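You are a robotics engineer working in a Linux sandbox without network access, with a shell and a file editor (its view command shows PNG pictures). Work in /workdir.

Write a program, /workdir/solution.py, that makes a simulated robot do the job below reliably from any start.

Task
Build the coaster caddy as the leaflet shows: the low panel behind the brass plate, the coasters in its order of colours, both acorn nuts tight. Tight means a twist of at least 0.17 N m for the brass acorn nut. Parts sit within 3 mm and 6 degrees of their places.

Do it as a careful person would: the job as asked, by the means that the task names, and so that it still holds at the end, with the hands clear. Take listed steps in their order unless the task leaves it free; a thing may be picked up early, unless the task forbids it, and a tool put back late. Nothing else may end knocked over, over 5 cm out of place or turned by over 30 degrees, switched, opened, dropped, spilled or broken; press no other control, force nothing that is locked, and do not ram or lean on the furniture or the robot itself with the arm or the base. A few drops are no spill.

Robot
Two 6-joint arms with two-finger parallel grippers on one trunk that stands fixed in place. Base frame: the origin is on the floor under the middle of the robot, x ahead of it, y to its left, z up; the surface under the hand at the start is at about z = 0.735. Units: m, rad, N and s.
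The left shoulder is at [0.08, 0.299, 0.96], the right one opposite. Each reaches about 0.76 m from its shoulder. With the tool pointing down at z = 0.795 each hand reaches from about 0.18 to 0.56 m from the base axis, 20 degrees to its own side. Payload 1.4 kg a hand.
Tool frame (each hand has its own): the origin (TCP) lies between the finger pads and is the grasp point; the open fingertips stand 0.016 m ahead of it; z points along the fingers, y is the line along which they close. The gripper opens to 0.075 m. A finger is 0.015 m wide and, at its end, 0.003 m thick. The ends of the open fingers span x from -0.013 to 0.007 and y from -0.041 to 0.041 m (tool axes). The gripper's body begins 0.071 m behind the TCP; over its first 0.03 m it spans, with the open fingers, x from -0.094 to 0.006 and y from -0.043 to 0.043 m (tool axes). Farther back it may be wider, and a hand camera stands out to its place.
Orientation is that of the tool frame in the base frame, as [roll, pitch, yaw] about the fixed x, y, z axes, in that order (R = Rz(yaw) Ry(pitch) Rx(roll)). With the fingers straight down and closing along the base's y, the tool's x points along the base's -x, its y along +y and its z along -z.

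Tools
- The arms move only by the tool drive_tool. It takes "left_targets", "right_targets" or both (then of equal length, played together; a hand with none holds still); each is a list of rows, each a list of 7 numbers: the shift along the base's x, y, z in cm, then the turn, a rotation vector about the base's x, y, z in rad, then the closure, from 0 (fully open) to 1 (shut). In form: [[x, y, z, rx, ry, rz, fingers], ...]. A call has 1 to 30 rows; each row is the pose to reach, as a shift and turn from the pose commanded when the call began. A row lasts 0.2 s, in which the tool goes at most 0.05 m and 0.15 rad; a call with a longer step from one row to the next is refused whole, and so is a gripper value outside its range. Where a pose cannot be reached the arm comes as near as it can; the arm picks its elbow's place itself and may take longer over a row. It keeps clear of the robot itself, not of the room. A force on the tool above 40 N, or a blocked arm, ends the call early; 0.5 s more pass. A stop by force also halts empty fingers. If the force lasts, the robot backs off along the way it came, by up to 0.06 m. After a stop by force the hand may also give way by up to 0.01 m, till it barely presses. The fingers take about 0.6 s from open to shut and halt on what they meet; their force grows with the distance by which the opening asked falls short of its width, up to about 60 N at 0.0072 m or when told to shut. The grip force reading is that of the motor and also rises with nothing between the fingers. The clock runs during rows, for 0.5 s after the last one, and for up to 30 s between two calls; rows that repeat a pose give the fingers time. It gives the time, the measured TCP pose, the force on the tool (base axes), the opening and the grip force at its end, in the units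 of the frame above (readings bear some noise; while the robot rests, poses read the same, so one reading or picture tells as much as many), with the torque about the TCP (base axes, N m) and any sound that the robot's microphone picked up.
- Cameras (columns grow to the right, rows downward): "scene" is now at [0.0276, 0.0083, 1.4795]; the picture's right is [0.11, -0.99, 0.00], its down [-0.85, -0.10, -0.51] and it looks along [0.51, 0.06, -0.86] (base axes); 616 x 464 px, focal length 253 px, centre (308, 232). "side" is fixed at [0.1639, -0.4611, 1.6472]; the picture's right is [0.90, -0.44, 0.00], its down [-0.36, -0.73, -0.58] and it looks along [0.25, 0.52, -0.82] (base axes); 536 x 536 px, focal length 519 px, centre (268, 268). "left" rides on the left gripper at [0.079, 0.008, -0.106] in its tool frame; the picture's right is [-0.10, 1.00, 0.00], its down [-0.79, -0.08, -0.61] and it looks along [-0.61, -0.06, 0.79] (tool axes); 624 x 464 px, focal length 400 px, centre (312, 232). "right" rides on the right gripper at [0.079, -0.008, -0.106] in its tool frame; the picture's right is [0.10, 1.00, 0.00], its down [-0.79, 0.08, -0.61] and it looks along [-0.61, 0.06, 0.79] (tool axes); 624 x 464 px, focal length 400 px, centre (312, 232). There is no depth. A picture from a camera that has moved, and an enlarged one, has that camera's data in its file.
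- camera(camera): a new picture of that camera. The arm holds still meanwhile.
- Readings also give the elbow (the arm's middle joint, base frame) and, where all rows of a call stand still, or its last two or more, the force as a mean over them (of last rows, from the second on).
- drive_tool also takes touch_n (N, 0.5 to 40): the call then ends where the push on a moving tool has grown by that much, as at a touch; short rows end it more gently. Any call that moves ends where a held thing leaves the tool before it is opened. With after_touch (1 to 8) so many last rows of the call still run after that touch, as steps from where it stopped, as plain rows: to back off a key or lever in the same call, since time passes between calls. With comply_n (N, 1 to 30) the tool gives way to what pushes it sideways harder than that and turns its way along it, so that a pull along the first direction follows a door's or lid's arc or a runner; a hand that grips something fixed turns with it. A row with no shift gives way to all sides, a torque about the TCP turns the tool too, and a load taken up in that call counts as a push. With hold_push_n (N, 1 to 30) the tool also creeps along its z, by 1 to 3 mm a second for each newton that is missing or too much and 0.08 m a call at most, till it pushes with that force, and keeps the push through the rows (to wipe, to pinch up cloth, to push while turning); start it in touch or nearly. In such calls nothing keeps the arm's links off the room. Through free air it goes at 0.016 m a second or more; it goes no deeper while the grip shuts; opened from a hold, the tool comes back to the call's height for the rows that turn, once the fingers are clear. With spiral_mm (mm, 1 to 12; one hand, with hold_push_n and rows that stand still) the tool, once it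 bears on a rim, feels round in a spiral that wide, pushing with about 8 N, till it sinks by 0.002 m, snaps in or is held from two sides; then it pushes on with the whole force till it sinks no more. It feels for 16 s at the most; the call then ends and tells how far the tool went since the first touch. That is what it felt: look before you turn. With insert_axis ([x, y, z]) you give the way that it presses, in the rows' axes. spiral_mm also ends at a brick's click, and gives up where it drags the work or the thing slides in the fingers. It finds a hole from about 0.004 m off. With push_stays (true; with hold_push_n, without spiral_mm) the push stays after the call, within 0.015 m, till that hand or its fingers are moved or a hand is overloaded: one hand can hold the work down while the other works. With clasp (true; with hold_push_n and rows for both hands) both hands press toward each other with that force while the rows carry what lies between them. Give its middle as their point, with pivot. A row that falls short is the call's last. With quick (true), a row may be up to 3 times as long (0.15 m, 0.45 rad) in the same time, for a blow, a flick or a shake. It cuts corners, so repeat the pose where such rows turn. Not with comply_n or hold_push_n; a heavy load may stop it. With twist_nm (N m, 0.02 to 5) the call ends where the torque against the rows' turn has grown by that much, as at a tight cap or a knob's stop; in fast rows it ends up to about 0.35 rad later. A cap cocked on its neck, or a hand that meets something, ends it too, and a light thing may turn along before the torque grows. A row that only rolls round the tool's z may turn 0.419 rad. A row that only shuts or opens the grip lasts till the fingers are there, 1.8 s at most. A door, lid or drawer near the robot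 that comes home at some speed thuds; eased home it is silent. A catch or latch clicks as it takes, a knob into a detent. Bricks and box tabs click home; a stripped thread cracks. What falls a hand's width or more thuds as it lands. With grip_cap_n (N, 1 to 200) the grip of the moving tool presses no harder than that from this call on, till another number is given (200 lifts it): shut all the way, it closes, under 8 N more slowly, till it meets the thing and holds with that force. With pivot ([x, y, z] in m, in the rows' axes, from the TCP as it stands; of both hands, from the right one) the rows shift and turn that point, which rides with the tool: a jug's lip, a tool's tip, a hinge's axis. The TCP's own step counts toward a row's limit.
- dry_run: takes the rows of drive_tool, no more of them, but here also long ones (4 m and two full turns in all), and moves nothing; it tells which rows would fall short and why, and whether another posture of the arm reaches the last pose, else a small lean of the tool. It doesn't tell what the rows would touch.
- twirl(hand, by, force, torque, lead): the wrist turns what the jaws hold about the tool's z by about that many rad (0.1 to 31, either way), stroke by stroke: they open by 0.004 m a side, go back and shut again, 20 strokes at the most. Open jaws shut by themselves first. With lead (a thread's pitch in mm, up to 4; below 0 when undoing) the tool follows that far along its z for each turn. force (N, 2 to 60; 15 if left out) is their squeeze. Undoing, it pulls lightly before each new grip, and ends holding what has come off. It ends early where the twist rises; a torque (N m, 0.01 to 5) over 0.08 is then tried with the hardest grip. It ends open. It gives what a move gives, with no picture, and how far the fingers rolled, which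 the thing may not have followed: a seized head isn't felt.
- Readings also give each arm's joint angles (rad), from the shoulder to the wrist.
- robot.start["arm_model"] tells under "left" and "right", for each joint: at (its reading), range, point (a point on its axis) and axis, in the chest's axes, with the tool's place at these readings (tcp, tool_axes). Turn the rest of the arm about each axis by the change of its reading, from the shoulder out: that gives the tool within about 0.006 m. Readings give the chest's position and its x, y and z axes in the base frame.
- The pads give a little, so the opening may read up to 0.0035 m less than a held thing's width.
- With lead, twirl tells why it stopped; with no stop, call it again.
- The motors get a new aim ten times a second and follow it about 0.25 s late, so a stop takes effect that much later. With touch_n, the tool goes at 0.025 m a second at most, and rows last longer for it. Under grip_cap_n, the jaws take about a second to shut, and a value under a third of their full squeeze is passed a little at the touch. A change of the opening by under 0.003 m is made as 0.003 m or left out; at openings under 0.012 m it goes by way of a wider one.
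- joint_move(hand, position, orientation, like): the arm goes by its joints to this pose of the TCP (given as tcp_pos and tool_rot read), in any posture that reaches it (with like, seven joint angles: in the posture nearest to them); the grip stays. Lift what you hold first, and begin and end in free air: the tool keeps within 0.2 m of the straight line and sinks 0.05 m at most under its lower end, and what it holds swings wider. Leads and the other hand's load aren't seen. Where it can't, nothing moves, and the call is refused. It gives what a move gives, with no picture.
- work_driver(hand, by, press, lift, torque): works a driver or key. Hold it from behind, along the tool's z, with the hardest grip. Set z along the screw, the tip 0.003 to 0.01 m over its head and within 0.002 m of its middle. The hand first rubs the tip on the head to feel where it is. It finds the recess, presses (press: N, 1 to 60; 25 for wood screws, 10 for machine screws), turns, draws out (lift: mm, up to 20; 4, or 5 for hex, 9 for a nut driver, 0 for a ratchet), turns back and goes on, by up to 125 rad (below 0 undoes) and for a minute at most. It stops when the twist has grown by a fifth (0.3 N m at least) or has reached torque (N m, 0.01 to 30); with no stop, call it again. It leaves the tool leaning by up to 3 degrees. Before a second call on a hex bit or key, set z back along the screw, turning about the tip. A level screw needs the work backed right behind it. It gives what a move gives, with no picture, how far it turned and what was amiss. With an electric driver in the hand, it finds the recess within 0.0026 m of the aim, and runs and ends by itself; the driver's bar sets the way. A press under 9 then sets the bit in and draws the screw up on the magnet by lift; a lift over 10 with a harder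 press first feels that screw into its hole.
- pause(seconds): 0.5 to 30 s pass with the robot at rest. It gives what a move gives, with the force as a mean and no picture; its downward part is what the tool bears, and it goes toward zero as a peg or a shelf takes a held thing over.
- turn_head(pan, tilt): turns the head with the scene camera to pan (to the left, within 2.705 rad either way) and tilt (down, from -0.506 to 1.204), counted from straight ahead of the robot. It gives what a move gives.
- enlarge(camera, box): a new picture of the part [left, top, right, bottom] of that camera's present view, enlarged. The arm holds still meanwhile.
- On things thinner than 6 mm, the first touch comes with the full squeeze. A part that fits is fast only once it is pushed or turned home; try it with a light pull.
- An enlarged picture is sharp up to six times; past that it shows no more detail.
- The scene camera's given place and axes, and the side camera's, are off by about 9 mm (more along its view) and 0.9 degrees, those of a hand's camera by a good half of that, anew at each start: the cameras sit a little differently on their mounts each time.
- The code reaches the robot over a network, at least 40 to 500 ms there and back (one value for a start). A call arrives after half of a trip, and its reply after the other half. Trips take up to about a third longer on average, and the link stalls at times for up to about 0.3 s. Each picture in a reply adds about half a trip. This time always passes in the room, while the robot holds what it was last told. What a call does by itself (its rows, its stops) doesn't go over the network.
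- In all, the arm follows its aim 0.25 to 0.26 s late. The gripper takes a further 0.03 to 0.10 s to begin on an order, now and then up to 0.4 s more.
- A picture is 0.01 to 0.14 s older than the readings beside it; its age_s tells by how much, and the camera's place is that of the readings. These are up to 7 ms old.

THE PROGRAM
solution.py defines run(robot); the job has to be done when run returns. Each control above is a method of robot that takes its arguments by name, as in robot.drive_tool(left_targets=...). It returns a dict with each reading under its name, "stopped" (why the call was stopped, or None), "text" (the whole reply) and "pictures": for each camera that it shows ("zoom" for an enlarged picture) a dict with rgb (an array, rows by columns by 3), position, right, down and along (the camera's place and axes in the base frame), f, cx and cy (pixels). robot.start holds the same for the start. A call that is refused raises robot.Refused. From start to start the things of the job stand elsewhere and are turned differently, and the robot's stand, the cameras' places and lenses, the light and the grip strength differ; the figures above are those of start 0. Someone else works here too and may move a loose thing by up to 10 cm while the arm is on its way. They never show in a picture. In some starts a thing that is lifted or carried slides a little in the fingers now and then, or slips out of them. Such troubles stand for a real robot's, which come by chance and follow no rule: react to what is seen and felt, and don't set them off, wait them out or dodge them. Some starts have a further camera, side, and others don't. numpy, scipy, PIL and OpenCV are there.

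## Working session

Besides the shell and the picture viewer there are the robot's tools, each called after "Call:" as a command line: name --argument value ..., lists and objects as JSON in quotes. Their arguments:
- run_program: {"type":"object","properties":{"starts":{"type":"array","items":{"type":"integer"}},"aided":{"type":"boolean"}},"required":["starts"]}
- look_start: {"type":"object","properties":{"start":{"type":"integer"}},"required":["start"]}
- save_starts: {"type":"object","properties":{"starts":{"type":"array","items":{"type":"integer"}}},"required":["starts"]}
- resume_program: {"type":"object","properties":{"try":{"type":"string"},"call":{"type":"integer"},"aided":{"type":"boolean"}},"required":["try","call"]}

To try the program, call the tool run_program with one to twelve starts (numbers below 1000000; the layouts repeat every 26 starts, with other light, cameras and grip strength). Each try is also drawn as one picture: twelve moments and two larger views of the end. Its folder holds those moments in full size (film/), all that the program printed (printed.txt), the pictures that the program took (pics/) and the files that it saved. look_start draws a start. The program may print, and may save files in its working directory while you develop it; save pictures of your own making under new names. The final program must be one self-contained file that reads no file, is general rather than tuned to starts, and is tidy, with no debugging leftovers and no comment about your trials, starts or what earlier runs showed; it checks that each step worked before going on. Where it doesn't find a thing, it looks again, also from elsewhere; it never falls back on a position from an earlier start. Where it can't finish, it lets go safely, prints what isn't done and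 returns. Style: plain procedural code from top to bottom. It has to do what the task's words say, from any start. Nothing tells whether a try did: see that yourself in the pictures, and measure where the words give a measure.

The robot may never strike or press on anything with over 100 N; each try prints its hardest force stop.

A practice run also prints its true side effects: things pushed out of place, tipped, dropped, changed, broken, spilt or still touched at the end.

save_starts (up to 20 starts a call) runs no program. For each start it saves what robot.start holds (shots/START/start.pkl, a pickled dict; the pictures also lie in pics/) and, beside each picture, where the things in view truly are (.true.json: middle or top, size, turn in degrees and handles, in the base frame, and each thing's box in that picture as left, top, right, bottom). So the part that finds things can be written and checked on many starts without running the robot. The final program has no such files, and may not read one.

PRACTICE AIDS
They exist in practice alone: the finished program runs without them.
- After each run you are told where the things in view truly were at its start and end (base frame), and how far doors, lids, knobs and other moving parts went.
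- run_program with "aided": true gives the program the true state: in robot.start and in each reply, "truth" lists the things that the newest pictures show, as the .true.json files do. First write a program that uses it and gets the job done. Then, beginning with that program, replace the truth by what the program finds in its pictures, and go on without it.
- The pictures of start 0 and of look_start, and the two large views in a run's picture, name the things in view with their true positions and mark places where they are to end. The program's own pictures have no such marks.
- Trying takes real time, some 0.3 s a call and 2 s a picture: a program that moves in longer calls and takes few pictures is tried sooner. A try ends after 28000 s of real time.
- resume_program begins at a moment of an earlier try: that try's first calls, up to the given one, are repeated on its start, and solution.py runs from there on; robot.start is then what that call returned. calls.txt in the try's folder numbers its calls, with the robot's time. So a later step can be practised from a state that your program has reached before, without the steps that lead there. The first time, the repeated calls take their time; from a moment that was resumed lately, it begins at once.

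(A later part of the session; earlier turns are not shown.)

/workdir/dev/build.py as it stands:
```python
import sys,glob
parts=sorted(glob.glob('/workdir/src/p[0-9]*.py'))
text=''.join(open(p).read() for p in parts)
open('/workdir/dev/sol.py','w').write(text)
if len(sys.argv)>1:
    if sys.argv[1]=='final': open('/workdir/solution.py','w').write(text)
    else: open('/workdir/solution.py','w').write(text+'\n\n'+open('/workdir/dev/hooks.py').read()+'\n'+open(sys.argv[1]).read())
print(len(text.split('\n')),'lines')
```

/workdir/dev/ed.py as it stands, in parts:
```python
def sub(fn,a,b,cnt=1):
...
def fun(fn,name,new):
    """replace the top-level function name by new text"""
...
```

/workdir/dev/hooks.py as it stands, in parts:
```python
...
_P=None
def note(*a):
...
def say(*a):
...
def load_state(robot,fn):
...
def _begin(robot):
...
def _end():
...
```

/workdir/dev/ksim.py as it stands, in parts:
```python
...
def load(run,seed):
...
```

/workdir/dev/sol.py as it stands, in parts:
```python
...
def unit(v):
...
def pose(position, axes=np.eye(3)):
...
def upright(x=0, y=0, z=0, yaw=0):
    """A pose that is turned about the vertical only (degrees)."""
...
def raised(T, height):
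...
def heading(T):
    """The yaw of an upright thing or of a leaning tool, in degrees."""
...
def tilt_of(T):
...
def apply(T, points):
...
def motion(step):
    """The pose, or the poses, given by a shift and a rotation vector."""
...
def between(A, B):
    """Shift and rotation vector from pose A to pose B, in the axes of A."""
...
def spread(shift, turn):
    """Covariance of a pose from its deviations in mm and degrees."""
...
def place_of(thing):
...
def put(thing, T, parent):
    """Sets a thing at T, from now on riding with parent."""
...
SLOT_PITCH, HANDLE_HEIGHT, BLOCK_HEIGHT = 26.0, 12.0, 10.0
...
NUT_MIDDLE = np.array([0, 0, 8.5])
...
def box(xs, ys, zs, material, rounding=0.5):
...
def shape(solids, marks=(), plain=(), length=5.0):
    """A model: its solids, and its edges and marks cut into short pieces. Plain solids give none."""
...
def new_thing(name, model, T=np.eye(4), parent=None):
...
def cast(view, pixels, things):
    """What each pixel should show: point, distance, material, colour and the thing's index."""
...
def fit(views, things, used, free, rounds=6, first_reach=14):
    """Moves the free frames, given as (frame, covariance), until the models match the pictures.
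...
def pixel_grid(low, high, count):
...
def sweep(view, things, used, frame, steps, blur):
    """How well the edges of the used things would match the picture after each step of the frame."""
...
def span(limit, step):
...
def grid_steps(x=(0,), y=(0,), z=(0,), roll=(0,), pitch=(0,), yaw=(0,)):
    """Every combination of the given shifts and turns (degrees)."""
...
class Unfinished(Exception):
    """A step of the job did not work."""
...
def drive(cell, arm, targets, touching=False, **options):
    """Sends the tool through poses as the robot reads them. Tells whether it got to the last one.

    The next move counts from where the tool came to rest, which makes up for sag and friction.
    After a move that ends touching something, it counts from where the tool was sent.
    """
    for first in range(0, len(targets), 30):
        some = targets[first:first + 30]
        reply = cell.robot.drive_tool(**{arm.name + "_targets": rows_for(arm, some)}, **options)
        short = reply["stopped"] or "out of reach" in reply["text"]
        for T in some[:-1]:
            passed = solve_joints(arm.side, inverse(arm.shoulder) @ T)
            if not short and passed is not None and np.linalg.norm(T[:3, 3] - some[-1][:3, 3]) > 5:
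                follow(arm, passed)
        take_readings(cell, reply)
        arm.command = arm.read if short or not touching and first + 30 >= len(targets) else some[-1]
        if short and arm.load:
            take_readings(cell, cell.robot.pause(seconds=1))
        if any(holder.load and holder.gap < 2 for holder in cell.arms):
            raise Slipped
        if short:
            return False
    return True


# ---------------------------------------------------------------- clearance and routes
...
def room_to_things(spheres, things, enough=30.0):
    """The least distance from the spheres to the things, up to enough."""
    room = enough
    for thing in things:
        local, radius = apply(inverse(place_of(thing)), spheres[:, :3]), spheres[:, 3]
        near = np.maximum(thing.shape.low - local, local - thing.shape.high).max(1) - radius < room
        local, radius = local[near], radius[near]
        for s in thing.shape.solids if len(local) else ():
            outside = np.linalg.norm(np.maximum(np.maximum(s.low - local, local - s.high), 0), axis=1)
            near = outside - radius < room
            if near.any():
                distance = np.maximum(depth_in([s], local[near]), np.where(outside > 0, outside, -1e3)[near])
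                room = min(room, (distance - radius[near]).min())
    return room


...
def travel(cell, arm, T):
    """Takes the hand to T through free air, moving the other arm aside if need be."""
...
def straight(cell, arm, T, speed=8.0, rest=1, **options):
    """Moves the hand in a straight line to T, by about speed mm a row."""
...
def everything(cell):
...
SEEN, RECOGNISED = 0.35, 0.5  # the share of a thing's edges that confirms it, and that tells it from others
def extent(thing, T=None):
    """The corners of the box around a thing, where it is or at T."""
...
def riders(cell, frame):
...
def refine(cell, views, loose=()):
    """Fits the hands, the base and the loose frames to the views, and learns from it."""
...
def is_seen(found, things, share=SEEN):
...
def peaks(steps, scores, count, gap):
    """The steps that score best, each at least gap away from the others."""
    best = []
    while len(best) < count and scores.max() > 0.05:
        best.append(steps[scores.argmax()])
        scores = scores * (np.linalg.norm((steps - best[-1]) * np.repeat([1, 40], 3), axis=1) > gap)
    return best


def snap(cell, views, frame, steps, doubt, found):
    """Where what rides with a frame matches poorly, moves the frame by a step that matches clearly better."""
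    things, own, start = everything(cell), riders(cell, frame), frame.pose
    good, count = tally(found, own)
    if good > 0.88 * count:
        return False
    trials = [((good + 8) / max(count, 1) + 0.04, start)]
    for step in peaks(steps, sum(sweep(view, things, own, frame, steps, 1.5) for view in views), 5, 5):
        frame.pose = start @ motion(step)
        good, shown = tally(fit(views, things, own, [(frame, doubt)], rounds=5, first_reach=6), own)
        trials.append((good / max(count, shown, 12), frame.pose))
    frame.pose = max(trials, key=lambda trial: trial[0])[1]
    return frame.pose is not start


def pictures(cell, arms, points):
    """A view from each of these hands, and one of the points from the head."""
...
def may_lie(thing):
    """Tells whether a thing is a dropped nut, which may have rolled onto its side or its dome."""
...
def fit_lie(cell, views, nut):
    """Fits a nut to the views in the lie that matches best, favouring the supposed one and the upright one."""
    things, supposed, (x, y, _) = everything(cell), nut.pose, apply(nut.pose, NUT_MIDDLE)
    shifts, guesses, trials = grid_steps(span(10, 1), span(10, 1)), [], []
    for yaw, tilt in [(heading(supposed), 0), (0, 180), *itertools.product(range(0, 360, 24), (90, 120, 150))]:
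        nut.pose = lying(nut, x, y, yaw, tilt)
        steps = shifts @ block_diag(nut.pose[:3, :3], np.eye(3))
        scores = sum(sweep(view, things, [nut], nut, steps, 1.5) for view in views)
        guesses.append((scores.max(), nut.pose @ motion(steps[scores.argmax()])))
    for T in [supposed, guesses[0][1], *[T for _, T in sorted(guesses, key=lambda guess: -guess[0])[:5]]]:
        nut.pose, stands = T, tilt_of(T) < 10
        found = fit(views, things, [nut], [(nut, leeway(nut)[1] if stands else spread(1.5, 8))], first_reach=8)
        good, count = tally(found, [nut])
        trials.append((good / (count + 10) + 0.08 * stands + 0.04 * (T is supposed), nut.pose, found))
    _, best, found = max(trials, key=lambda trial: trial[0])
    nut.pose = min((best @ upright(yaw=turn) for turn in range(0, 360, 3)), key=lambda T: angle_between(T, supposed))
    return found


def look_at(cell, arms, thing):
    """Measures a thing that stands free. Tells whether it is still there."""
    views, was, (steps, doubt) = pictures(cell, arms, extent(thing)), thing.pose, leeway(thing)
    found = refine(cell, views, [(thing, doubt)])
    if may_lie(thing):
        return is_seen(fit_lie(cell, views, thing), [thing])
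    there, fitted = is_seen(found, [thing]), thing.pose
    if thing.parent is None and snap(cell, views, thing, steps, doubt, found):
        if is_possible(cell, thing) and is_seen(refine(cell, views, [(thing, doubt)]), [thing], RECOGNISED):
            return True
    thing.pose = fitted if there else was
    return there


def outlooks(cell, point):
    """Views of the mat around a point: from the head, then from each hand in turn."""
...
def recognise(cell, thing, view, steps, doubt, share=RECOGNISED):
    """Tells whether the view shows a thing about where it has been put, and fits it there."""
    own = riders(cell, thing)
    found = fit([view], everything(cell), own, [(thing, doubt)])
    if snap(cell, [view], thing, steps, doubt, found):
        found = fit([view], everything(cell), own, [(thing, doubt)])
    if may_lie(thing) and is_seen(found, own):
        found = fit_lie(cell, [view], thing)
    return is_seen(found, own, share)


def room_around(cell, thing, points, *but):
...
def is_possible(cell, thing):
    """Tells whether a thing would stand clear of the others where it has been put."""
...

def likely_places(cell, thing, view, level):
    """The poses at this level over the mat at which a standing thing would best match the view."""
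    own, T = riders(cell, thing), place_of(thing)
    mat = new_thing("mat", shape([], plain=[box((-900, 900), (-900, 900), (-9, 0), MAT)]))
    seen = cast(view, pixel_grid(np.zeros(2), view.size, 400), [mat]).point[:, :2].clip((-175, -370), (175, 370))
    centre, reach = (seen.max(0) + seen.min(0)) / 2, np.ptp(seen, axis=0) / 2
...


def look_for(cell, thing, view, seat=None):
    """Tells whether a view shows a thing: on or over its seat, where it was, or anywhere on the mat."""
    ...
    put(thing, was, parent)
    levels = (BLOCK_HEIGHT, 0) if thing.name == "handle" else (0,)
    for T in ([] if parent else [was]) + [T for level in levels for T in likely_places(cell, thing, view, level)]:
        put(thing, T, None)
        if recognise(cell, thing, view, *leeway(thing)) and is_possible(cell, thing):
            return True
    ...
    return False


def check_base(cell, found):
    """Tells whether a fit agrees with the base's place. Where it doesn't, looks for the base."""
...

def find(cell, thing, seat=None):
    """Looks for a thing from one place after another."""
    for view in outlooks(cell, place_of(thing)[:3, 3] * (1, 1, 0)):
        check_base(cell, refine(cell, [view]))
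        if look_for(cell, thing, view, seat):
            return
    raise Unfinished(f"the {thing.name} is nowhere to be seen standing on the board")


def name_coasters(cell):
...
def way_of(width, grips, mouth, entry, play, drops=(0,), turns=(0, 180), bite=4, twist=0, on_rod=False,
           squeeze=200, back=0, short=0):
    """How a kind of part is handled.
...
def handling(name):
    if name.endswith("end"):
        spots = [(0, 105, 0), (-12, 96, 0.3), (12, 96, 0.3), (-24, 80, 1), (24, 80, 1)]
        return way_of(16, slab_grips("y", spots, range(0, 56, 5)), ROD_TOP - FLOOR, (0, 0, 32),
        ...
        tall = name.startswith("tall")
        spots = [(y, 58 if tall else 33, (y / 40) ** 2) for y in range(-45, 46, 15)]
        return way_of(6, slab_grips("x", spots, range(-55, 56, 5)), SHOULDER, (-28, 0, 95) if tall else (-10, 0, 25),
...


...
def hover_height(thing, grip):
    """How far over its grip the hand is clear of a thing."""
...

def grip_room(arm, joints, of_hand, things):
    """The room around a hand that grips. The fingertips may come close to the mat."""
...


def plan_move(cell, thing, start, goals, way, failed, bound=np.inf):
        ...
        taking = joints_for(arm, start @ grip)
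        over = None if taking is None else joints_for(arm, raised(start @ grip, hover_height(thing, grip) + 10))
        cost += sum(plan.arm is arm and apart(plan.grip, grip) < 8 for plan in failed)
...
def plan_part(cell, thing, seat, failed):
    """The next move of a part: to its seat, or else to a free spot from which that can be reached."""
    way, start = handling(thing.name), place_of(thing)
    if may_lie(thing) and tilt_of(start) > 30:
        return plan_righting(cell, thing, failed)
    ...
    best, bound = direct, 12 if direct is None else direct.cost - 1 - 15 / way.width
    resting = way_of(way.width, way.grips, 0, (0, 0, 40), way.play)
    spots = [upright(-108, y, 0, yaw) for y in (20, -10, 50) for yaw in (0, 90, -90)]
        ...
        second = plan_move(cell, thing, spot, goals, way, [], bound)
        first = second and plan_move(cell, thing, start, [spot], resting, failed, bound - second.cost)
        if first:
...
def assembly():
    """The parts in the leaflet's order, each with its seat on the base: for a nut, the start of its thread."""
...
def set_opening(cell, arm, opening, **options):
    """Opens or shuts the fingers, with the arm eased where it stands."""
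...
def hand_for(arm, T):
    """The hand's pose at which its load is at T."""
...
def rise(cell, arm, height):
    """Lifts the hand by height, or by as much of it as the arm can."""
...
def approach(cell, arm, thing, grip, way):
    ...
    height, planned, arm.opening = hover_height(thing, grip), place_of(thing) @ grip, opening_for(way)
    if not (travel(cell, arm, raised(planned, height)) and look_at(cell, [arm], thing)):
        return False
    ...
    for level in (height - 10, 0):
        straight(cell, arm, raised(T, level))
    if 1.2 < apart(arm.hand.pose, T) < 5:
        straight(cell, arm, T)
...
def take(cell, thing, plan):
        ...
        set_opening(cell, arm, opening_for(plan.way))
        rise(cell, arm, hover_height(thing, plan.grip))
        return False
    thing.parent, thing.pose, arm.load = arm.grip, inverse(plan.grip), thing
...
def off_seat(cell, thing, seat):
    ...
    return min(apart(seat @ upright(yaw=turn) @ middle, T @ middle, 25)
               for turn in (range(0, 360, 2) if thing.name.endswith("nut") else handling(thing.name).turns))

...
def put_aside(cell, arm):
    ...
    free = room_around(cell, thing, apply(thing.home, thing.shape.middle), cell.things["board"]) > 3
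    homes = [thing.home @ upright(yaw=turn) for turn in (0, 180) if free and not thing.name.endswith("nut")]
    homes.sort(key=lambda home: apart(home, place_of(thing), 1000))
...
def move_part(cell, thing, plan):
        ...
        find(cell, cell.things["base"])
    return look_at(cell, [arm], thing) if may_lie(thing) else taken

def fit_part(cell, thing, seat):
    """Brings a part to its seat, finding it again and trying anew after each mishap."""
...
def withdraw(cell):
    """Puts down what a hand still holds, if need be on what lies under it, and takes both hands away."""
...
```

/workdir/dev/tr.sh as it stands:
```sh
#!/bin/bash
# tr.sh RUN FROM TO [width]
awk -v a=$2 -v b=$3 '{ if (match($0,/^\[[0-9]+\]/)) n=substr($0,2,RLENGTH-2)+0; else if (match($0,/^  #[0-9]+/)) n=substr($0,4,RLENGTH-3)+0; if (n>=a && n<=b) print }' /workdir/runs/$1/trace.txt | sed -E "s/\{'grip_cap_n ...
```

```bash
cd /workdir/dev; python3 - <<'E'
from ed import *
fun('p5','leeway','''def is_loose(thing):
    """Tells whether a thing has been dropped, so that it may lean or lie."""
    return thing.dropped and thing.parent is None


def leeway(thing):
    """The steps by which a free thing may be off its supposed place, and its doubt after the best one."""
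    thin = thing.shape.high - thing.shape.low < (20 if is_loose(thing) else 10)
    turns = [span(9 * thin[1], 3), span(9 * thin[0], 3), span(0 if is_nut(thing) else 6, 3)]
    if is_loose(thing) and not is_nut(thing):
        return grid_steps(span(12, 2), span(12, 2), span(12, 4), *turns), spread(2, 2)
    doubt = spread((2, 2, 0.1), (0.2 + thin[1], 0.2 + thin[0], 2))
    return grid_steps(span(12, 2), span(12, 2), [0], *turns), doubt
''')
fun('p5','may_lie','''def is_nut(thing):
    return thing.name.endswith("nut")
''')
fun('p5','lying','''def resting(thing, T):
    """The pose T, raised or lowered until the thing touches the mat."""
    return raised(T, -min(apply(T, s.corners)[:, 2].min() for s in thing.shape.solids))


def lying(nut, x, y, yaw, tilt):
    """The pose of a nut that rests on the mat at x, y, tipped backward by tilt and then turned by yaw."""
    return resting(nut, upright(x, y, 0, yaw) @ motion(np.radians([0, 0, 0, 0, -tilt, 0])) @ pose(-NUT_MIDDLE))
''')
fun('p5','likely_places','''def stances(thing, tipped):
    """The ways in which a thing may stand, or else lean, as poses over the origin."""
    if not tipped:
        return [upright(z=level) for level in ((BLOCK_HEIGHT, 0) if thing.name == "handle" else (0,))]
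    lengthwise = np.eye(6)[3 + np.argmax((thing.shape.high - thing.shape.low)[:2])]
    return [resting(thing, motion(np.radians(s * tilt) * lengthwise)) for tilt in range(15, 91, 15) for s in (-1, 1)]


def likely_places(cell, thing, view, tipped):
    """The poses on the mat at which a thing would best match the view."""
    own, yaw, places = riders(cell, thing), heading(place_of(thing)), []
    mat = new_thing("mat", shape([], plain=[box((-900, 900), (-900, 900), (-9, 0), MAT)]))
    seen = cast(view, pixel_grid(np.zeros(2), view.size, 400), [mat]).point[:, :2].clip((-175, -370), (175, 370))
    centre, reach = (seen.max(0) + seen.min(0)) / 2, np.ptp(seen, axis=0) / 2
    middle = cast(view, view.size[None] * (0.5, 0.35), [mat]).point[0, :2].clip((-175, -370), (175, 370))
    grid = grid_steps(span(reach[0], 3), span(reach[1], 3), yaw=span(0 if is_nut(thing) else 42, 6))
    grid[:, :2] += centre - middle
    for stance in stances(thing, tipped):
        put(thing, upright(*middle, 0, yaw) @ stance, None)
        steps = grid @ block_diag(*[thing.pose[:3, :3]] * 2)
        places += [(score, thing.pose @ motion(step))
                   for score, step in peaks(steps, sweep(view, [*own, mat], own, thing, steps, 2), 8, 20)]
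    return [T for _, T in sorted(places, key=lambda place: -place[0])[:16]]
''')
sub('p5','''    """The steps that score best, each at least gap away from the others."""''','''    """The best scores with their steps, each at least gap away from the others."""''')
sub('p5','''        best.append(steps[scores.argmax()])
        scores = scores * (np.linalg.norm((steps - best[-1]) * np.repeat([1, 40], 3), axis=1) > gap)''','''        best.append((scores.max(), steps[scores.argmax()]))
        scores = scores * (np.linalg.norm((steps - best[-1][1]) * np.repeat([1, 40], 3), axis=1) > gap)''')
sub('p5','    for step in peaks(steps, sum(','    for _, step in peaks(steps, sum(')
sub('p5','def look_for(cell, thing, view, seat=None):','def look_for(cell, thing, view, seat=None, tipped=False):')
sub('p5','''    levels = (BLOCK_HEIGHT, 0) if thing.name == "handle" else (0,)
    for T in ([] if parent else [was]) + [T for level in levels for T in likely_places(cell, thing, view, level)]:''','''    for T in ([] if parent else [was]) + likely_places(cell, thing, view, tipped):''')
fun('p5','find','''def find(cell, thing, seat=None):
    """Looks for a thing from one place after another: standing, and if it has been dropped also tipped over."""
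    for tipped in (False, True) if thing.dropped and not is_nut(thing) else (False,):
        for view in outlooks(cell, place_of(thing)[:3, 3] * (1, 1, 0)):
            check_base(cell, refine(cell, [view]))
            if look_for(cell, thing, view, seat, tipped):
                return
    raise Unfinished(f"the {thing.name} is nowhere to be seen on the board")
''')
sub('p5','''    if may_lie(thing):
        return is_seen(fit_lie''','''    if is_loose(thing) and is_nut(thing):
        return is_seen(fit_lie''')
sub('p5','if may_lie(thing) and is_seen(found, own):','if is_loose(thing) and is_nut(thing) and is_seen(found, own):')
sub('p6','if may_lie(thing) and tilt_of(start) > 30:','if is_nut(thing) and tilt_of(start) > 30:')
sub('p7','if may_lie(thing) else taken','if is_loose(thing) else taken')
sub('p7','if thing.name.endswith("nut") else handling','if is_nut(thing) else handling')
sub('p7','if free and not thing.name.endswith("nut")]','if free and not is_nut(thing)]')
E
python3 build.py; python3 lint.py; cat > t16.py <<'E'
import sol as S
from sol import *
import pickle,glob,sys,time
np.set_printoptions(precision=1,suppress=True,linewidth=200)
def d(t): return f'mid {apply(t.pose,(t.shape.low+t.shape.high)/2)} rot {np.degrees(between(np.eye(4),t.pose)[3:])} low {extent(t)[:,2].min():.1f}'
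_r=S.recognise
def rec(cell,thing,view,*a):
    T=thing.pose; r=_r(cell,thing,view,*a); f=fit([view],everything(cell),[thing],[(thing,spread(.01,.01))],rounds=2)
    if f.share[thing.name]>0.4: print('    ',r,d(thing),f.count[thing.name],round(f.share[thing.name],2),is_possible(cell,thing))
    return r
S.recognise=rec
for n in map(int,sys.argv[1].split(',')):
  for tipped in (False,True):
    cell,views,loose,_,_=pickle.load(open(f'/tmp/looks/022_start105/l{n:04d}.pkl','rb'))
    th=cell.things['left end'];refine(cell,views);t=time.time()
    r=look_for(cell,th,views[0],assembly()[th.name],tipped);print(n,tipped,r,d(th),round(time.time()-t),flush=True)
E
export OMP_NUM_THREADS=1; (python3 t16.py 85,86,87,89 > /tmp/a.txt 2>&1 &) ; timeout 560 python3 t16.py 91,93,97,99; cat /tmp/a.txt
```

```text
1913 lines
unused top ['run']
plan_part shadows ['resting']
fields never read set()
long lines []
     True mid [ -9.9 -93.9  62.8] rot [-0.3  1.  -0.9] low -0.8 27 0.7 False
91 False False mid [  30.  -170.3   62.5] rot [0. 0. 0.] low 0.0 28
     True mid [  53.7 -137.3   59.2] rot [-36.1   2.3  -1.5] low 2.1 115 0.64 True
91 True True mid [  53.7 -137.3   59.2] rot [-36.1   2.3  -1.5] low 2.1 98
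     False mid [  45.3 -152.8   68.5] rot [-13.4   3.    3.8] low 2.3 94 0.46 False
     False mid [  43.9 -156.4   70.5] rot [-10.9   2.7   4. ] low 4.5 94 0.41 True
     False mid [ -6.9 -82.3  66.3] rot [ 6.4  0.4 38.9] low 1.5 28 0.46 False
93 False False mid [  30.  -170.3   62.5] rot [0. 0. 0.] low 0.0 22
     True mid [  51.  -131.6   60.2] rot [-31.9   6.8  -8.7] low -1.1 85 0.56 True
93 True True mid [  51.  -131.6   60.2] rot [-31.9   6.8  -8.7] low -1.1 124
     True mid [ -1.5 -94.5  71.7] rot [-0.5  2.  -0.6] low 7.1 31 0.9 False
     False mid [ 70.6 -94.   62.4] rot [-2.1 -0.  -5.4] low -0.5 11 0.55 False
97 False False mid [  30.  -170.3   62.5] rot [0. 0. 0.] low 0.0 17
     False mid [  89.  -133.4   49.3] rot [-45.   -3.2   4.8] low -1.8 82 0.41 True
     False mid [  79.8 -128.5   56.9] rot [-33.2  -1.1   6.6] low -0.8 44 0.5 False
     True mid [  50.6 -131.9   68.7] rot [-36.2   2.3  -1.5] low 11.7 50 0.72 True
97 True True mid [  50.6 -131.9   68.7] rot [-36.2   2.3  -1.5] low 11.7 96
99 False False mid [  30.  -170.3   62.5] rot [0. 0. 0.] low 0.0 10
     False mid [   0.  -108.4   57.4] rot [30.4  0.1 -0.4] low -1.0 9 0.56 False
     False mid [  -0.8 -137.    23.1] rot [75.2  0.1  0.1] low -0.9 12 0.58 False
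     False mid [  -0.9 -130.6   37.2] rot [60.2  0.1 -0.3] low -1.3 9 0.67 False
     False mid [  84.6 -164.9   50.1] rot [-43.6  -8.   13.8] low -2.8 70 0.41 True
     False mid [  61.1 -168.1   50.2] rot [-45.1   7.4  -8.7] low -3.0 38 0.45 True
     True mid [  -0.2 -134.4    8.8] rot [89.9  0.6  0.3] low 0.2 16 0.56 False
99 True False mid [  30.  -170.3   62.5] rot [0. 0. 0.] low 0.0 45
     True mid [-19.4 -95.6  74.7] rot [-2.2 -1.1  4.4] low 10.8 67 0.54 True
85 False True mid [-19.4 -95.6  74.7] rot [-2.2 -1.1  4.4] low 10.8 15
     False mid [  58.7 -132.4   57.6] rot [-31.5   0.3  -1.4] low -0.1 120 0.42 False
     False mid [  54.7 -136.4   52.7] rot [-37.7  -0.   -0.6] low -2.0 137 0.4 True
     True mid [ -3.5 -48.9   8.6] rot [-89.9  -1.6  -1.3] low -1.8 69 0.74 False
     True mid [  53.2 -135.7   58.5] rot [-36.4   9.2  -3.2] low -4.0 123 0.84 True
85 True True mid [  53.2 -135.7   58.5] rot [-36.4   9.2  -3.2] low -4.0 77
     True mid [-11.5 -96.2  62.8] rot [-1.8  0.2  4.8] low -0.2 41 0.63 False
     False mid [  9.  -95.2  62.5] rot [-0.1 -0.  -0.1] low -0.0 1 1.0 False
86 False False mid [  30.  -170.3   62.5] rot [0. 0. 0.] low 0.0 20
     False mid [  55.2 -136.5   52. ] rot [-37.9   0.2  -0.8] low -2.5 137 0.44 True
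     True mid [  47.9 -134.9   66. ] rot [-36.1   9.2  -2.8] low 3.3 123 0.89 True
86 True True mid [  47.9 -134.9   66. ] rot [-36.1   9.2  -2.8] low 3.3 78
87 False False mid [  30.  -170.3   62.5] rot [0. 0. 0.] low 0.0 24
     True mid [-3.7 48.   8.2] rot [89.2 -1.7  1.2] low -2.9 90 0.62 False
     True mid [-2.2 48.9  6.4] rot [-91.   -1.2  -2.9] low -5.7 46 0.72 False
87 True False mid [  30.  -170.3   62.5] rot [0. 0. 0.] low 0.0 79
89 False False mid [  30.  -170.3   62.5] rot [0. 0. 0.] low 0.0 17
     False mid [  48.2 -135.5   62.8] rot [-38.3   8.1  -1. ] low 1.8 76 0.46 True
     False mid [  47.5 -138.9   58.2] rot [-29.6   0.2  -1.2] low -0.3 79 0.48 True
     False mid [-26.4  20.8  37.6] rot [ 59.7 -15.7 -24.8] low -0.6 58 0.41 False
     True mid [-4.5 38.2  6.8] rot [91.   0.2 -0. ] low -2.8 51 0.47 False
     False mid [  43.4 -141.5   62.8] rot [-28.7   0.1  -0. ] low 3.9 80 0.49 True
     True mid [16.  18.6 34.4] rot [ 52.9 -15.7 -25. ] low -11.0 47 0.51 False
89 True False mid [  30.  -170.3   62.5] rot [0. 0. 0.] low 0.0 96
```

```bash
cd /workdir/dev; cat > t17.py <<'E'
from sol import *
import pickle
np.set_printoptions(precision=1,suppress=True,linewidth=200)
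cell,views,loose,_,_=pickle.load(open(f'/tmp/looks/022_start105/l0085.pkl','rb'))
th=cell.things['left end'];refine(cell,views)
print(place_of(cell.things['right end']))
print(look_for(cell,th,views[0],assembly()[th.name],False),th.parent and th.parent.name); print(th.pose)
e=th.shape.middle
print(room_around(cell,th,apply(th.pose,(e+e.mean(0))/2)),room_around(cell,th,apply(raised(th.pose,4),e)),is_possible(cell,th))
E
export OMP_NUM_THREADS=1; python3 t17.py
```

```text
[[  1.   -0.    0.   -0.6]
 [  0.    1.   -0.  -93.6]
 [ -0.    0.    1.   10.2]
 [  0.    0.    0.    1. ]]
True None
[[  1.   -0.1  -0.  -18. ]
 [  0.1   1.    0.  -97.6]
 [  0.   -0.    1.   12.3]
 [  0.    0.    0.    1. ]]
-0.5873206320813154 -2.396310699494151 True
```

```bash
cd /workdir/dev; python3 - <<'E'
from ed import *
sub('p4','            near = outside - radius < room\n','            near = outside - radius <= max(room, 0)\n')
fun('p5','leeway','''def leeway(thing, tipped):
    """The steps by which a free thing may be off its supposed place, and its doubt after the best one."""
    thin = thing.shape.high - thing.shape.low < (20 if tipped else 10)
    turns = [span(9 * thin[1], 3), span(9 * thin[0], 3), span(0 if is_nut(thing) else 6, 3)]
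    if tipped:
        return grid_steps(span(12, 2), span(12, 2), span(12, 4), *turns), spread(2, 2)
    doubt = spread((2, 2, 0.1), (0.2 + thin[1], 0.2 + thin[0], 2))
    return grid_steps(span(12, 2), span(12, 2), [0], *turns), doubt
''')
sub('p5','leeway(nut)[1]','leeway(nut, False)[1]')
fun('p5','look_at','''def look_at(cell, arms, thing):
    """Measures a thing that stands free. Tells whether it is still there."""
    views, was = pictures(cell, arms, extent(thing)), thing.pose
    steps, doubt = leeway(thing, is_loose(thing) and not is_nut(thing))
    found = refine(cell, views, [(thing, doubt)])
    if is_loose(thing) and is_nut(thing):
        return is_seen(fit_lie(cell, views, thing), [thing])
    there, fitted = is_seen(found, [thing]), thing.pose
    if thing.parent is None and snap(cell, views, thing, steps, doubt, found):
        if is_possible(cell, thing) and is_seen(refine(cell, views, [(thing, doubt)]), [thing], RECOGNISED):
            return True
    thing.pose = fitted if there else was
    return there
''')
sub('p5','''        if recognise(cell, thing, view, *leeway(thing)) and is_possible(cell, thing):''','''        if recognise(cell, thing, view, *leeway(thing, tipped)) and is_possible(cell, thing):''')
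sub('p6','''def grip_room(''','''def above(T, height):
    """The hand's pose T, drawn upward by height along the faces of its fingers."""
    return pose(height * unit((0, 0, 1) - T[2, 1] * T[:3, 1])) @ T


def grip_room(''')
sub('p6','raised(start @ grip, hover_height(thing, grip) + 10)','above(start @ grip, hover_height(thing, grip) + 10)')
sub('p6','''    resting = way_of(''','''    staging = way_of(''')
sub('p6','[spot], resting, failed','[spot], staging, failed')
sub('p6','spots = [(0, 105, 0), (-12, 96, 0.3), (12, 96, 0.3), (-24, 80, 1), (24, 80, 1)]','spots = [(0, 86, 0), (0, 105, 0.5), (-22, 78, 0.6), (22, 78, 0.6), (-42, 52, 2), (42, 52, 2)]')
sub('p6','''        spots = [(y, 58 if tall else 33, (y / 40) ** 2) for y in range(-45, 46, 15)]''','''        spots = [(y, up, (y / 40) ** 2 + (up > 50) / 2) for y in range(-45, 46, 15) for up in ((44, 58) if tall else [33])]''')
sub('p7','travel(cell, arm, raised(planned, height))','travel(cell, arm, above(planned, height))')
sub('p7','''        straight(cell, arm, raised(T, level))
    if 1.2''','''        straight(cell, arm, above(T, level))
    if 1.2''')
sub('p7','''        return True
    rise(cell, arm, height)
    return False''','''        return True
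    straight(cell, arm, above(arm.hand.pose, height))
    return False''')
sub('p7','''        rise(cell, arm, hover_height(thing, plan.grip))
        return False''','''        straight(cell, arm, above(arm.hand.pose, hover_height(thing, plan.grip)))
        return False''')
E
python3 build.py; python3 lint.py; cat >> t16.py <<'E'
    if r:
        p=plan_part(cell,th,place_of(cell.things['base'])@assembly()[th.name],[])
        print('   PLAN',p and (p.arm.name,p.grip[:3,3],heading(p.grip),180-tilt_of(p.grip),p.goal[:3,3],round(p.cost,2)))
E
export OMP_NUM_THREADS=1; (python3 t16.py 85,86 > /tmp/a.txt 2>&1 &) ; timeout 560 python3 t16.py 91,97; sleep 5; cat /tmp/a.txt
```

```text
1919 lines
unused top ['run']
fields never read set()
long lines [(1385, 123)]
     True mid [-10.8 -93.4  62.5] rot [-0.   0.  -0.4] low -0.0 28 0.64 False
91 False False mid [  30.  -170.3   62.5] rot [0. 0. 0.] low 0.0 12
     True mid [  53.7 -137.3   59.2] rot [-36.1   2.3  -1.5] low 2.1 115 0.64 True
91 True True mid [  53.7 -137.3   59.2] rot [-36.1   2.3  -1.5] low 2.1 76
   PLAN ('left', array([  0.,   0., 105.]), np.float64(-0.0), np.float64(24.99999999999997), array([-108.,  -10.,    0.]), np.float64(1.9))
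     False mid [-15.3 -91.4  62.5] rot [-0.1  0.   0.6] low -0.0 56 0.41 False
97 False False mid [  30.  -170.3   62.5] rot [0. 0. 0.] low 0.0 13
     False mid [  89.  -133.4   49.3] rot [-45.   -3.2   4.8] low -1.8 82 0.41 True
     False mid [  79.8 -128.5   56.9] rot [-33.2  -1.1   6.6] low -0.8 44 0.5 False
     True mid [  50.6 -131.9   68.7] rot [-36.2   2.3  -1.5] low 11.7 50 0.72 True
97 True True mid [  50.6 -131.9   68.7] rot [-36.2   2.3  -1.5] low 11.7 89
   PLAN ('left', array([22.,  0., 78.]), np.float64(-0.0), np.float64(15.0), array([-108.,  -10.,    0.]), np.float64(1.64))
85 False False mid [  30.  -170.3   62.5] rot [0. 0. 0.] low 0.0 8
     False mid [  58.7 -132.4   57.6] rot [-31.5   0.3  -1.4] low -0.1 120 0.42 False
     False mid [  54.7 -136.4   52.7] rot [-37.7  -0.   -0.6] low -2.0 137 0.4 True
     True mid [ -3.5 -48.9   8.6] rot [-89.9  -1.6  -1.3] low -1.8 69 0.74 False
     True mid [  53.2 -135.7   58.5] rot [-36.4   9.2  -3.2] low -4.0 123 0.84 True
85 True True mid [  53.2 -135.7   58.5] rot [-36.4   9.2  -3.2] low -4.0 48
   PLAN ('left', array([  0.,   0., 105.]), np.float64(-0.0), np.float64(35.0), array([-108.,  -10.,    0.]), np.float64(2.73))
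     False mid [-11.9 -94.   62.5] rot [-0.1  0.   7.6] low -0.0 44 0.5 False
     False mid [  9.  -95.3  62.5] rot [-0.  -0.  -0.1] low -0.0 1 1.0 False
86 False False mid [  30.  -170.3   62.5] rot [0. 0. 0.] low 0.0 10
     False mid [  55.2 -136.5   52. ] rot [-37.9   0.2  -0.8] low -2.5 137 0.44 True
     True mid [  47.9 -134.9   66. ] rot [-36.1   9.2  -2.8] low 3.3 123 0.89 True
86 True True mid [  47.9 -134.9   66. ] rot [-36.1   9.2  -2.8] low 3.3 63
   PLAN ('left', array([  0.,   0., 105.]), np.float64(-0.0), np.float64(24.99999999999997), array([-108.,  -10.,    0.]), np.float64(1.2))
```

```bash
cd /workdir/dev; python3 - <<'E'
from ed import *
sub('p6','''        spots = [(y, up, (y / 40) ** 2 + (up > 50) / 2) for y in range(-45, 46, 15) for up in ((44, 58) if tall else [33])]''','''        spots = [(y, up, (y / 40) ** 2 + (up > 50) / 2)
                 for y in range(-45, 46, 15) for up in ((44, 58) if tall else (33,))]''')
E
cp /tmp/looks/022_start105/l0085.pkl .; cat > e9.py <<'E'
def run(robot):
    robot=_begin(robot);_P.n=84
    cell=_pk.load(open('/workdir/dev/l0085.pkl','rb'))[0]; cell.robot=robot
    th=cell.things['left end'];seats=assembly()
    try:
        find(cell,th,seats[th.name])
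        fit_part(cell,th,seats[th.name])
        fit_part(cell,cell.things['tall panel'],seats['tall panel'])
    except Exception: say(_tb.format_exc())
    _end()
E
python3 build.py e9.py; export OMP_NUM_THREADS=1; python3 ksim.py 91 0 | tail -4
```

```text
1920 lines
== 91 stand [-497.2   35.2 -744. ] nuts [array([  -0.1, -316. ,   -0. ]), array([  50., -310.,   -0.])]
The right nut is down on the handle and took a twist of 0.34 N m.
The left nut is down on the handle and took a twist of 0.34 N m.
total 1140
```

Call:
resume_program --try "022_start105" --call 84

```text
start 105: the program ran to its end; ended at 603 s after 32 calls; force stops 0; side effects: caddy end0 is still touched; picture: runs/024_start105/film.png
truly, at the start (base frame, m): walnut caddy end middle [0.48, -0.113, 0.806], turned 90.0 degrees; walnut caddy end middle [0.48, -0.183, 0.806], turned 90.0 degrees; tall leather panel middle [0.405, 0.302, 0.776], turned -90.0 degrees; low leather panel middle [0.35, 0.302, 0.762], turned -90.0 degrees; small burgundy coaster middle [0.49, 0.281, 0.789], turned -90.0 degrees; small green coaster middle [0.49, 0.392, 0.789], turned -90.0 degrees; small black coaster middle [0.49, 0.207, 0.789], turned -90.0 degrees; small black coaster middle [0.49, 0.318, 0.789], turned -90.0 degrees; small green coaster middle [0.49, 0.244, 0.789], turned -90.0 degrees; small burgundy coaster middle [0.49, 0.355, 0.789], turned -90.0 degrees; caddy handle middle [0.36, -0.153, 0.76], turned -90.0 degrees; brass acorn nut middle [0.439, -0.239, 0.754], turned 111.0 degrees; brass acorn nut middle [0.5, -0.253, 0.754], turned -90.0 degrees; brass letter h type middle [0.52, 0.478, 0.754], turned 0.0 degrees; brass letter y type middle [0.52, 0.538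, 0.754], turned 87.0 degrees; brass star type middle [0.52, 0.597, 0.754], turned -86.0 degrees
truly, at the end (base frame, m): walnut caddy end middle [0.214, -0.439, 0.965], turned 88.0 degrees; walnut caddy end middle [0.449, -0.037, 0.816], turned 90.0 degrees; tall leather panel middle [0.405, 0.302, 0.776], turned -90.0 degrees; low leather panel middle [0.35, 0.302, 0.762], turned -90.0 degrees; small burgundy coaster middle [0.49, 0.281, 0.789], turned -90.0 degrees; small green coaster middle [0.49, 0.392, 0.789], turned -90.0 degrees; small black coaster middle [0.49, 0.207, 0.789], turned -90.0 degrees; small black coaster middle [0.49, 0.318, 0.789], turned -90.0 degrees; small green coaster middle [0.49, 0.244, 0.789], turned -90.0 degrees; small burgundy coaster middle [0.49, 0.355, 0.789], turned -90.0 degrees; caddy handle middle [0.36, -0.153, 0.76], turned -90.0 degrees; brass acorn nut middle [0.439, -0.239, 0.754], turned 111.0 degrees; brass acorn nut middle [0.5, -0.253, 0.754], turned -90.0 degrees; brass letter h type middle [0.52, 0.478, 0.754], turned 0.0 degrees; brass letter y type middle [0.52, 0.538, 0.754], turned 87.0 degrees; brass star type middle [0.52, 0.597, 0.754], turned -86.0 degrees
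Traceback (most recent call last):
  File "solution.py", line 2034, in run
    find(cell,th,seats[th.name])
    ~~~~^^^^^^^^^^^^^^^^^^^^^^^^
  File "solution.py", line 1323, in find
    raise Unfinished(f"the {thing.name} is nowhere to be seen on the board")
<run_path>.Unfinished: the left end is nowhere to be seen on the board
```

```bash
cd /workdir; dev/tr.sh 024_start105 84 100 190 | grep -v -- '-> err' | head -20; head -20 runs/024_start105/calls.txt; sed -n 78,86p runs/022_start105/calls.txt; cat runs/024_start105/printed.txt | head -5
```

```text
[85] look board:180/0.91 base:157/0.83 rel base [-0.13 0.17 0.14]
[85] LOOK_FOR left end False [30. -170. 0. 0. 0. 0.] None
[86] look board:239/0.92 base:171/0.77 rel base [-0.22 0.19 0.18]
[86] LOOK_FOR left end False [30. -170. 0. 0. 0. 0.] None
[87] look board:286/0.76 base:230/0.75 rel base [-0.05 0.02 0.13]
[87] LOOK_FOR left end False [30. -170. 0. 0. 0. 0.] None
 #88 t226.5 r16 F[0.5, -1.1, -1.0] Mz0.02 gap 15.8 57.7 
[89] look board:180/0.85 base:404/0.84 rel base [0.04 -0.03 -0.01]
[89] LOOK_FOR left end False [30. -170. 0. 0. 0. 0.] None
 #90 t243.9 r14 F[-1.4, -1.8, -1.3] Mz0.02 gap 15.8 57.6 
[91] look board:160/0.82 base:156/0.88 rel base [-0.25 0.09 -0.03]
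[91] SNAP left end [37.84 -159.61 0.01 -0.02 0.04 -4.6 ]
[91] LOOK_FOR left end False [30. -170. 0. 0. 0. 0.] None
 #92 t263.9 r26 F[-2.8, -0.6, -1.6] Mz-0.03 gap 15.8 57.8 
[93] look board:277/0.74 base:40/1.00 rel base [0.21 -0.13 0.12]
[93] LOOK_FOR left end False [30. -170. 0. 0. 0. 0.] None
 #94 t286.5 r19 F[0.9, -1.2, 0.8] Mz0.01 gap 15.8 58.4 
 #95 t293.4 l30 F[-2.0, 2.5, -0.2] Mz0.0 gap 75.0 0.1 
 #96 t294.4 l1 F[-0.8, 1.1, -0.2] Mz-0.03 gap 75.0 0.1 
[97] look board:158/0.91 base:99/0.95 rel base [0.17 0.22 0.02]
1 2.3 s drive_tool
2 4.2 s drive_tool
3 5.7 s turn_head
4 6.0 s camera
5 7.1 s enlarge
6 8.6 s enlarge
7 12.5 s drive_tool
8 12.8 s camera
9 21.9 s drive_tool
10 22.2 s camera
11 28.8 s drive_tool
12 29.1 s camera
13 37.0 s drive_tool
14 38.0 s drive_tool
15 38.2 s camera
16 41.8 s drive_tool
17 42.0 s camera
18 46.5 s drive_tool
19 46.8 s camera
20 51.5 s drive_tool
78 181.2 s drive_tool
79 182.4 s drive_tool
80 184.0 s drive_tool
81 186.1 s drive_tool
82 187.9 s pause
83 189.8 s drive_tool
84 195.4 s drive_tool
85 195.7 s enlarge
86 206.3 s enlarge
Traceback (most recent call last):
  File "solution.py", line 2034, in run
    find(cell,th,seats[th.name])
    ~~~~^^^^^^^^^^^^^^^^^^^^^^^^
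  File "solution.py", line 1323, in find
```

View /workdir/runs/024_start105/film.png

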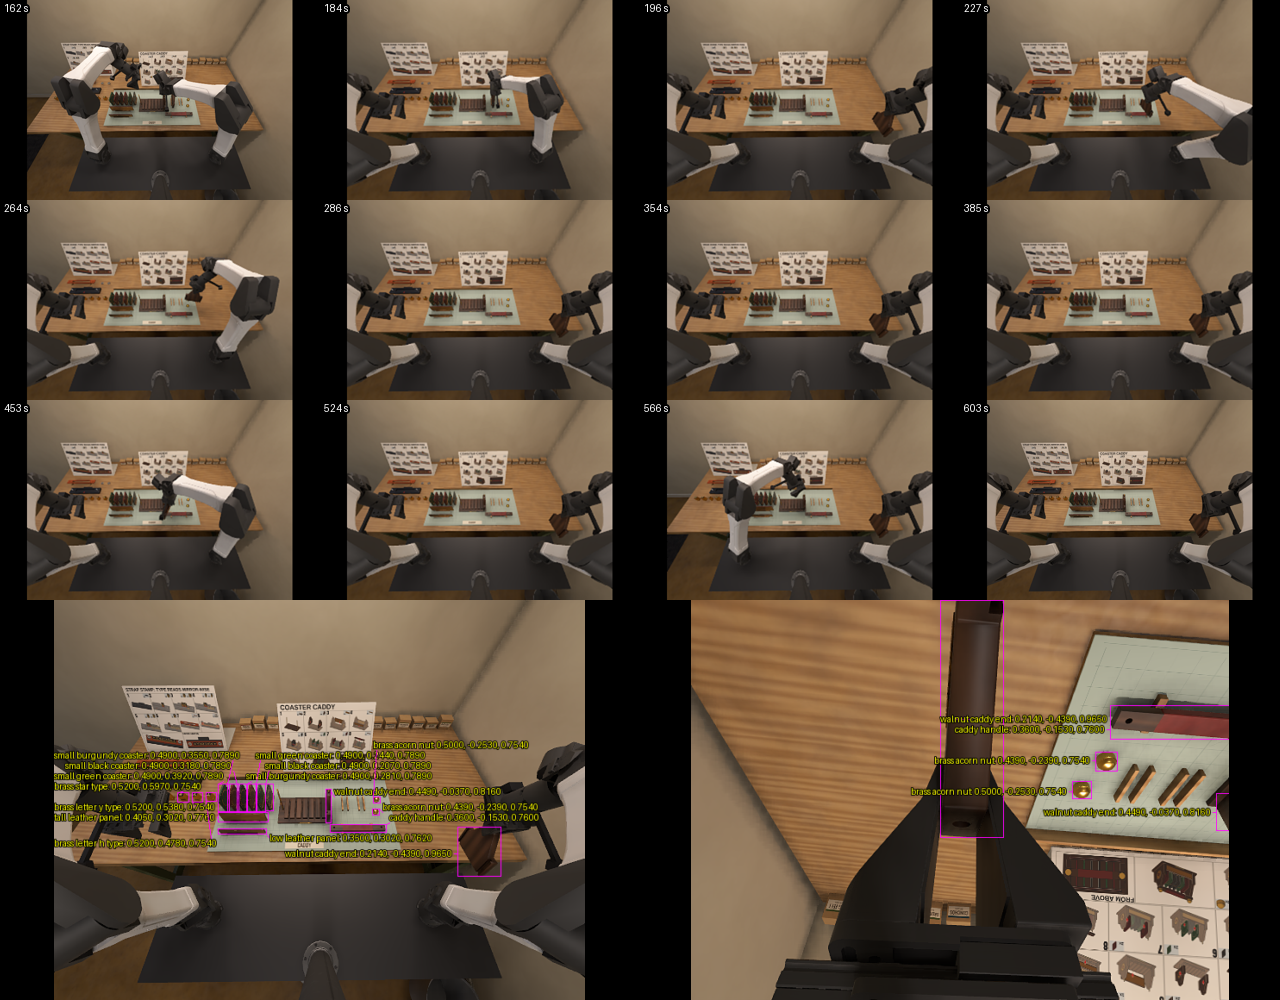

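```bash
cd /workdir/dev; cat > e10.py <<'E'
DROPS={'left end':[((0,10,25),(-12,0,0))],'tall panel':[((7,0,60),(0,8,0))],'first black coaster':[((0,7,60),(-5,0,0))]}
_take=take
def take(cell,thing,plan):
    origin=place_of(thing)
    r=_take(cell,thing,plan)
    if r and DROPS.get(thing.name):
        shift,turn=DROPS[thing.name].pop(0);arm=plan.arm
        T=pose(shift)@origin@motion(np.r_[0,0,0,np.radians(turn)])
        straight(cell,arm,hand_for(arm,raised(T,30)));straight(cell,arm,hand_for(arm,T))
        arm.load=None;set_opening(cell,arm,plan.way.width+14);rise(cell,arm,40);set_opening(cell,arm,0)
        note('DROPPED',thing.name)
        raise Slipped
    return r
def run(robot):
    robot=_begin(robot)
    cell=load_state(robot,'/workdir/runs/022_start105/state_0072_right_end.pkl');seats=assembly()
    for name in ('left end','tall panel','first black coaster'):
        try: fit_part(cell,cell.things[name],seats[name])
        except Unfinished as e:
            say(name,e);withdraw(cell)
    _end()
E
python3 build.py e10.py
```

```text
1920 lines
```

Call:
resume_program --try "022_start105" --call 72

```text
start 105: the program ran to its end; ended at 1105 s after 203 calls; force stops 0; side effects: caddy end0 is still touched; picture: runs/025_start105/film.png
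truly, at the start (base frame, m): walnut caddy end middle [0.48, -0.113, 0.806], turned 90.0 degrees; walnut caddy end middle [0.48, -0.183, 0.806], turned 90.0 degrees; tall leather panel middle [0.405, 0.302, 0.776], turned -90.0 degrees; low leather panel middle [0.35, 0.302, 0.762], turned -90.0 degrees; small burgundy coaster middle [0.49, 0.281, 0.789], turned -90.0 degrees; small green coaster middle [0.49, 0.392, 0.789], turned -90.0 degrees; small black coaster middle [0.49, 0.207, 0.789], turned -90.0 degrees; small black coaster middle [0.49, 0.318, 0.789], turned -90.0 degrees; small green coaster middle [0.49, 0.244, 0.789], turned -90.0 degrees; small burgundy coaster middle [0.49, 0.355, 0.789], turned -90.0 degrees; caddy handle middle [0.36, -0.153, 0.76], turned -90.0 degrees; brass acorn nut middle [0.439, -0.239, 0.754], turned 111.0 degrees; brass acorn nut middle [0.5, -0.253, 0.754], turned -90.0 degrees; brass letter h type middle [0.52, 0.478, 0.754], turned 0.0 degrees; brass letter y type middle [0.52, 0.538, 0.754], turned 87.0 degrees; brass star type middle [0.52, 0.597, 0.754], turned -86.0 degrees
truly, at the end (base frame, m): walnut caddy end middle [0.205, -0.439, 0.941], turned 88.0 degrees; walnut caddy end middle [0.449, -0.035, 0.816], turned 90.0 degrees; tall leather panel middle [0.433, 0.301, 0.775], turned -90.0 degrees; low leather panel middle [0.35, 0.302, 0.762], turned -90.0 degrees; small burgundy coaster middle [0.49, 0.281, 0.789], turned -90.0 degrees; small green coaster middle [0.49, 0.392, 0.789], turned -90.0 degrees; small black coaster middle [0.495, 0.237, 0.789], turned -90.0 degrees; small black coaster middle [0.49, 0.318, 0.789], turned -90.0 degrees; small green coaster middle [0.49, 0.247, 0.789], turned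 -90.0 degrees; small burgundy coaster middle [0.49, 0.355, 0.789], turned -90.0 degrees; caddy handle middle [0.36, -0.153, 0.76], turned -90.0 degrees; brass acorn nut middle [0.439, -0.239, 0.754], turned 111.0 degrees; brass acorn nut middle [0.5, -0.253, 0.754], turned -90.0 degrees; brass letter h type middle [0.52, 0.478, 0.754], turned 0.0 degrees; brass letter y type middle [0.52, 0.538, 0.754], turned 87.0 degrees; brass star type middle [0.52, 0.597, 0.754], turned -86.0 degrees
left end the left end is nowhere to be seen on the board
tall panel the tall panel did not go into its place
first black coaster no hand can take the first black coaster to its place
```

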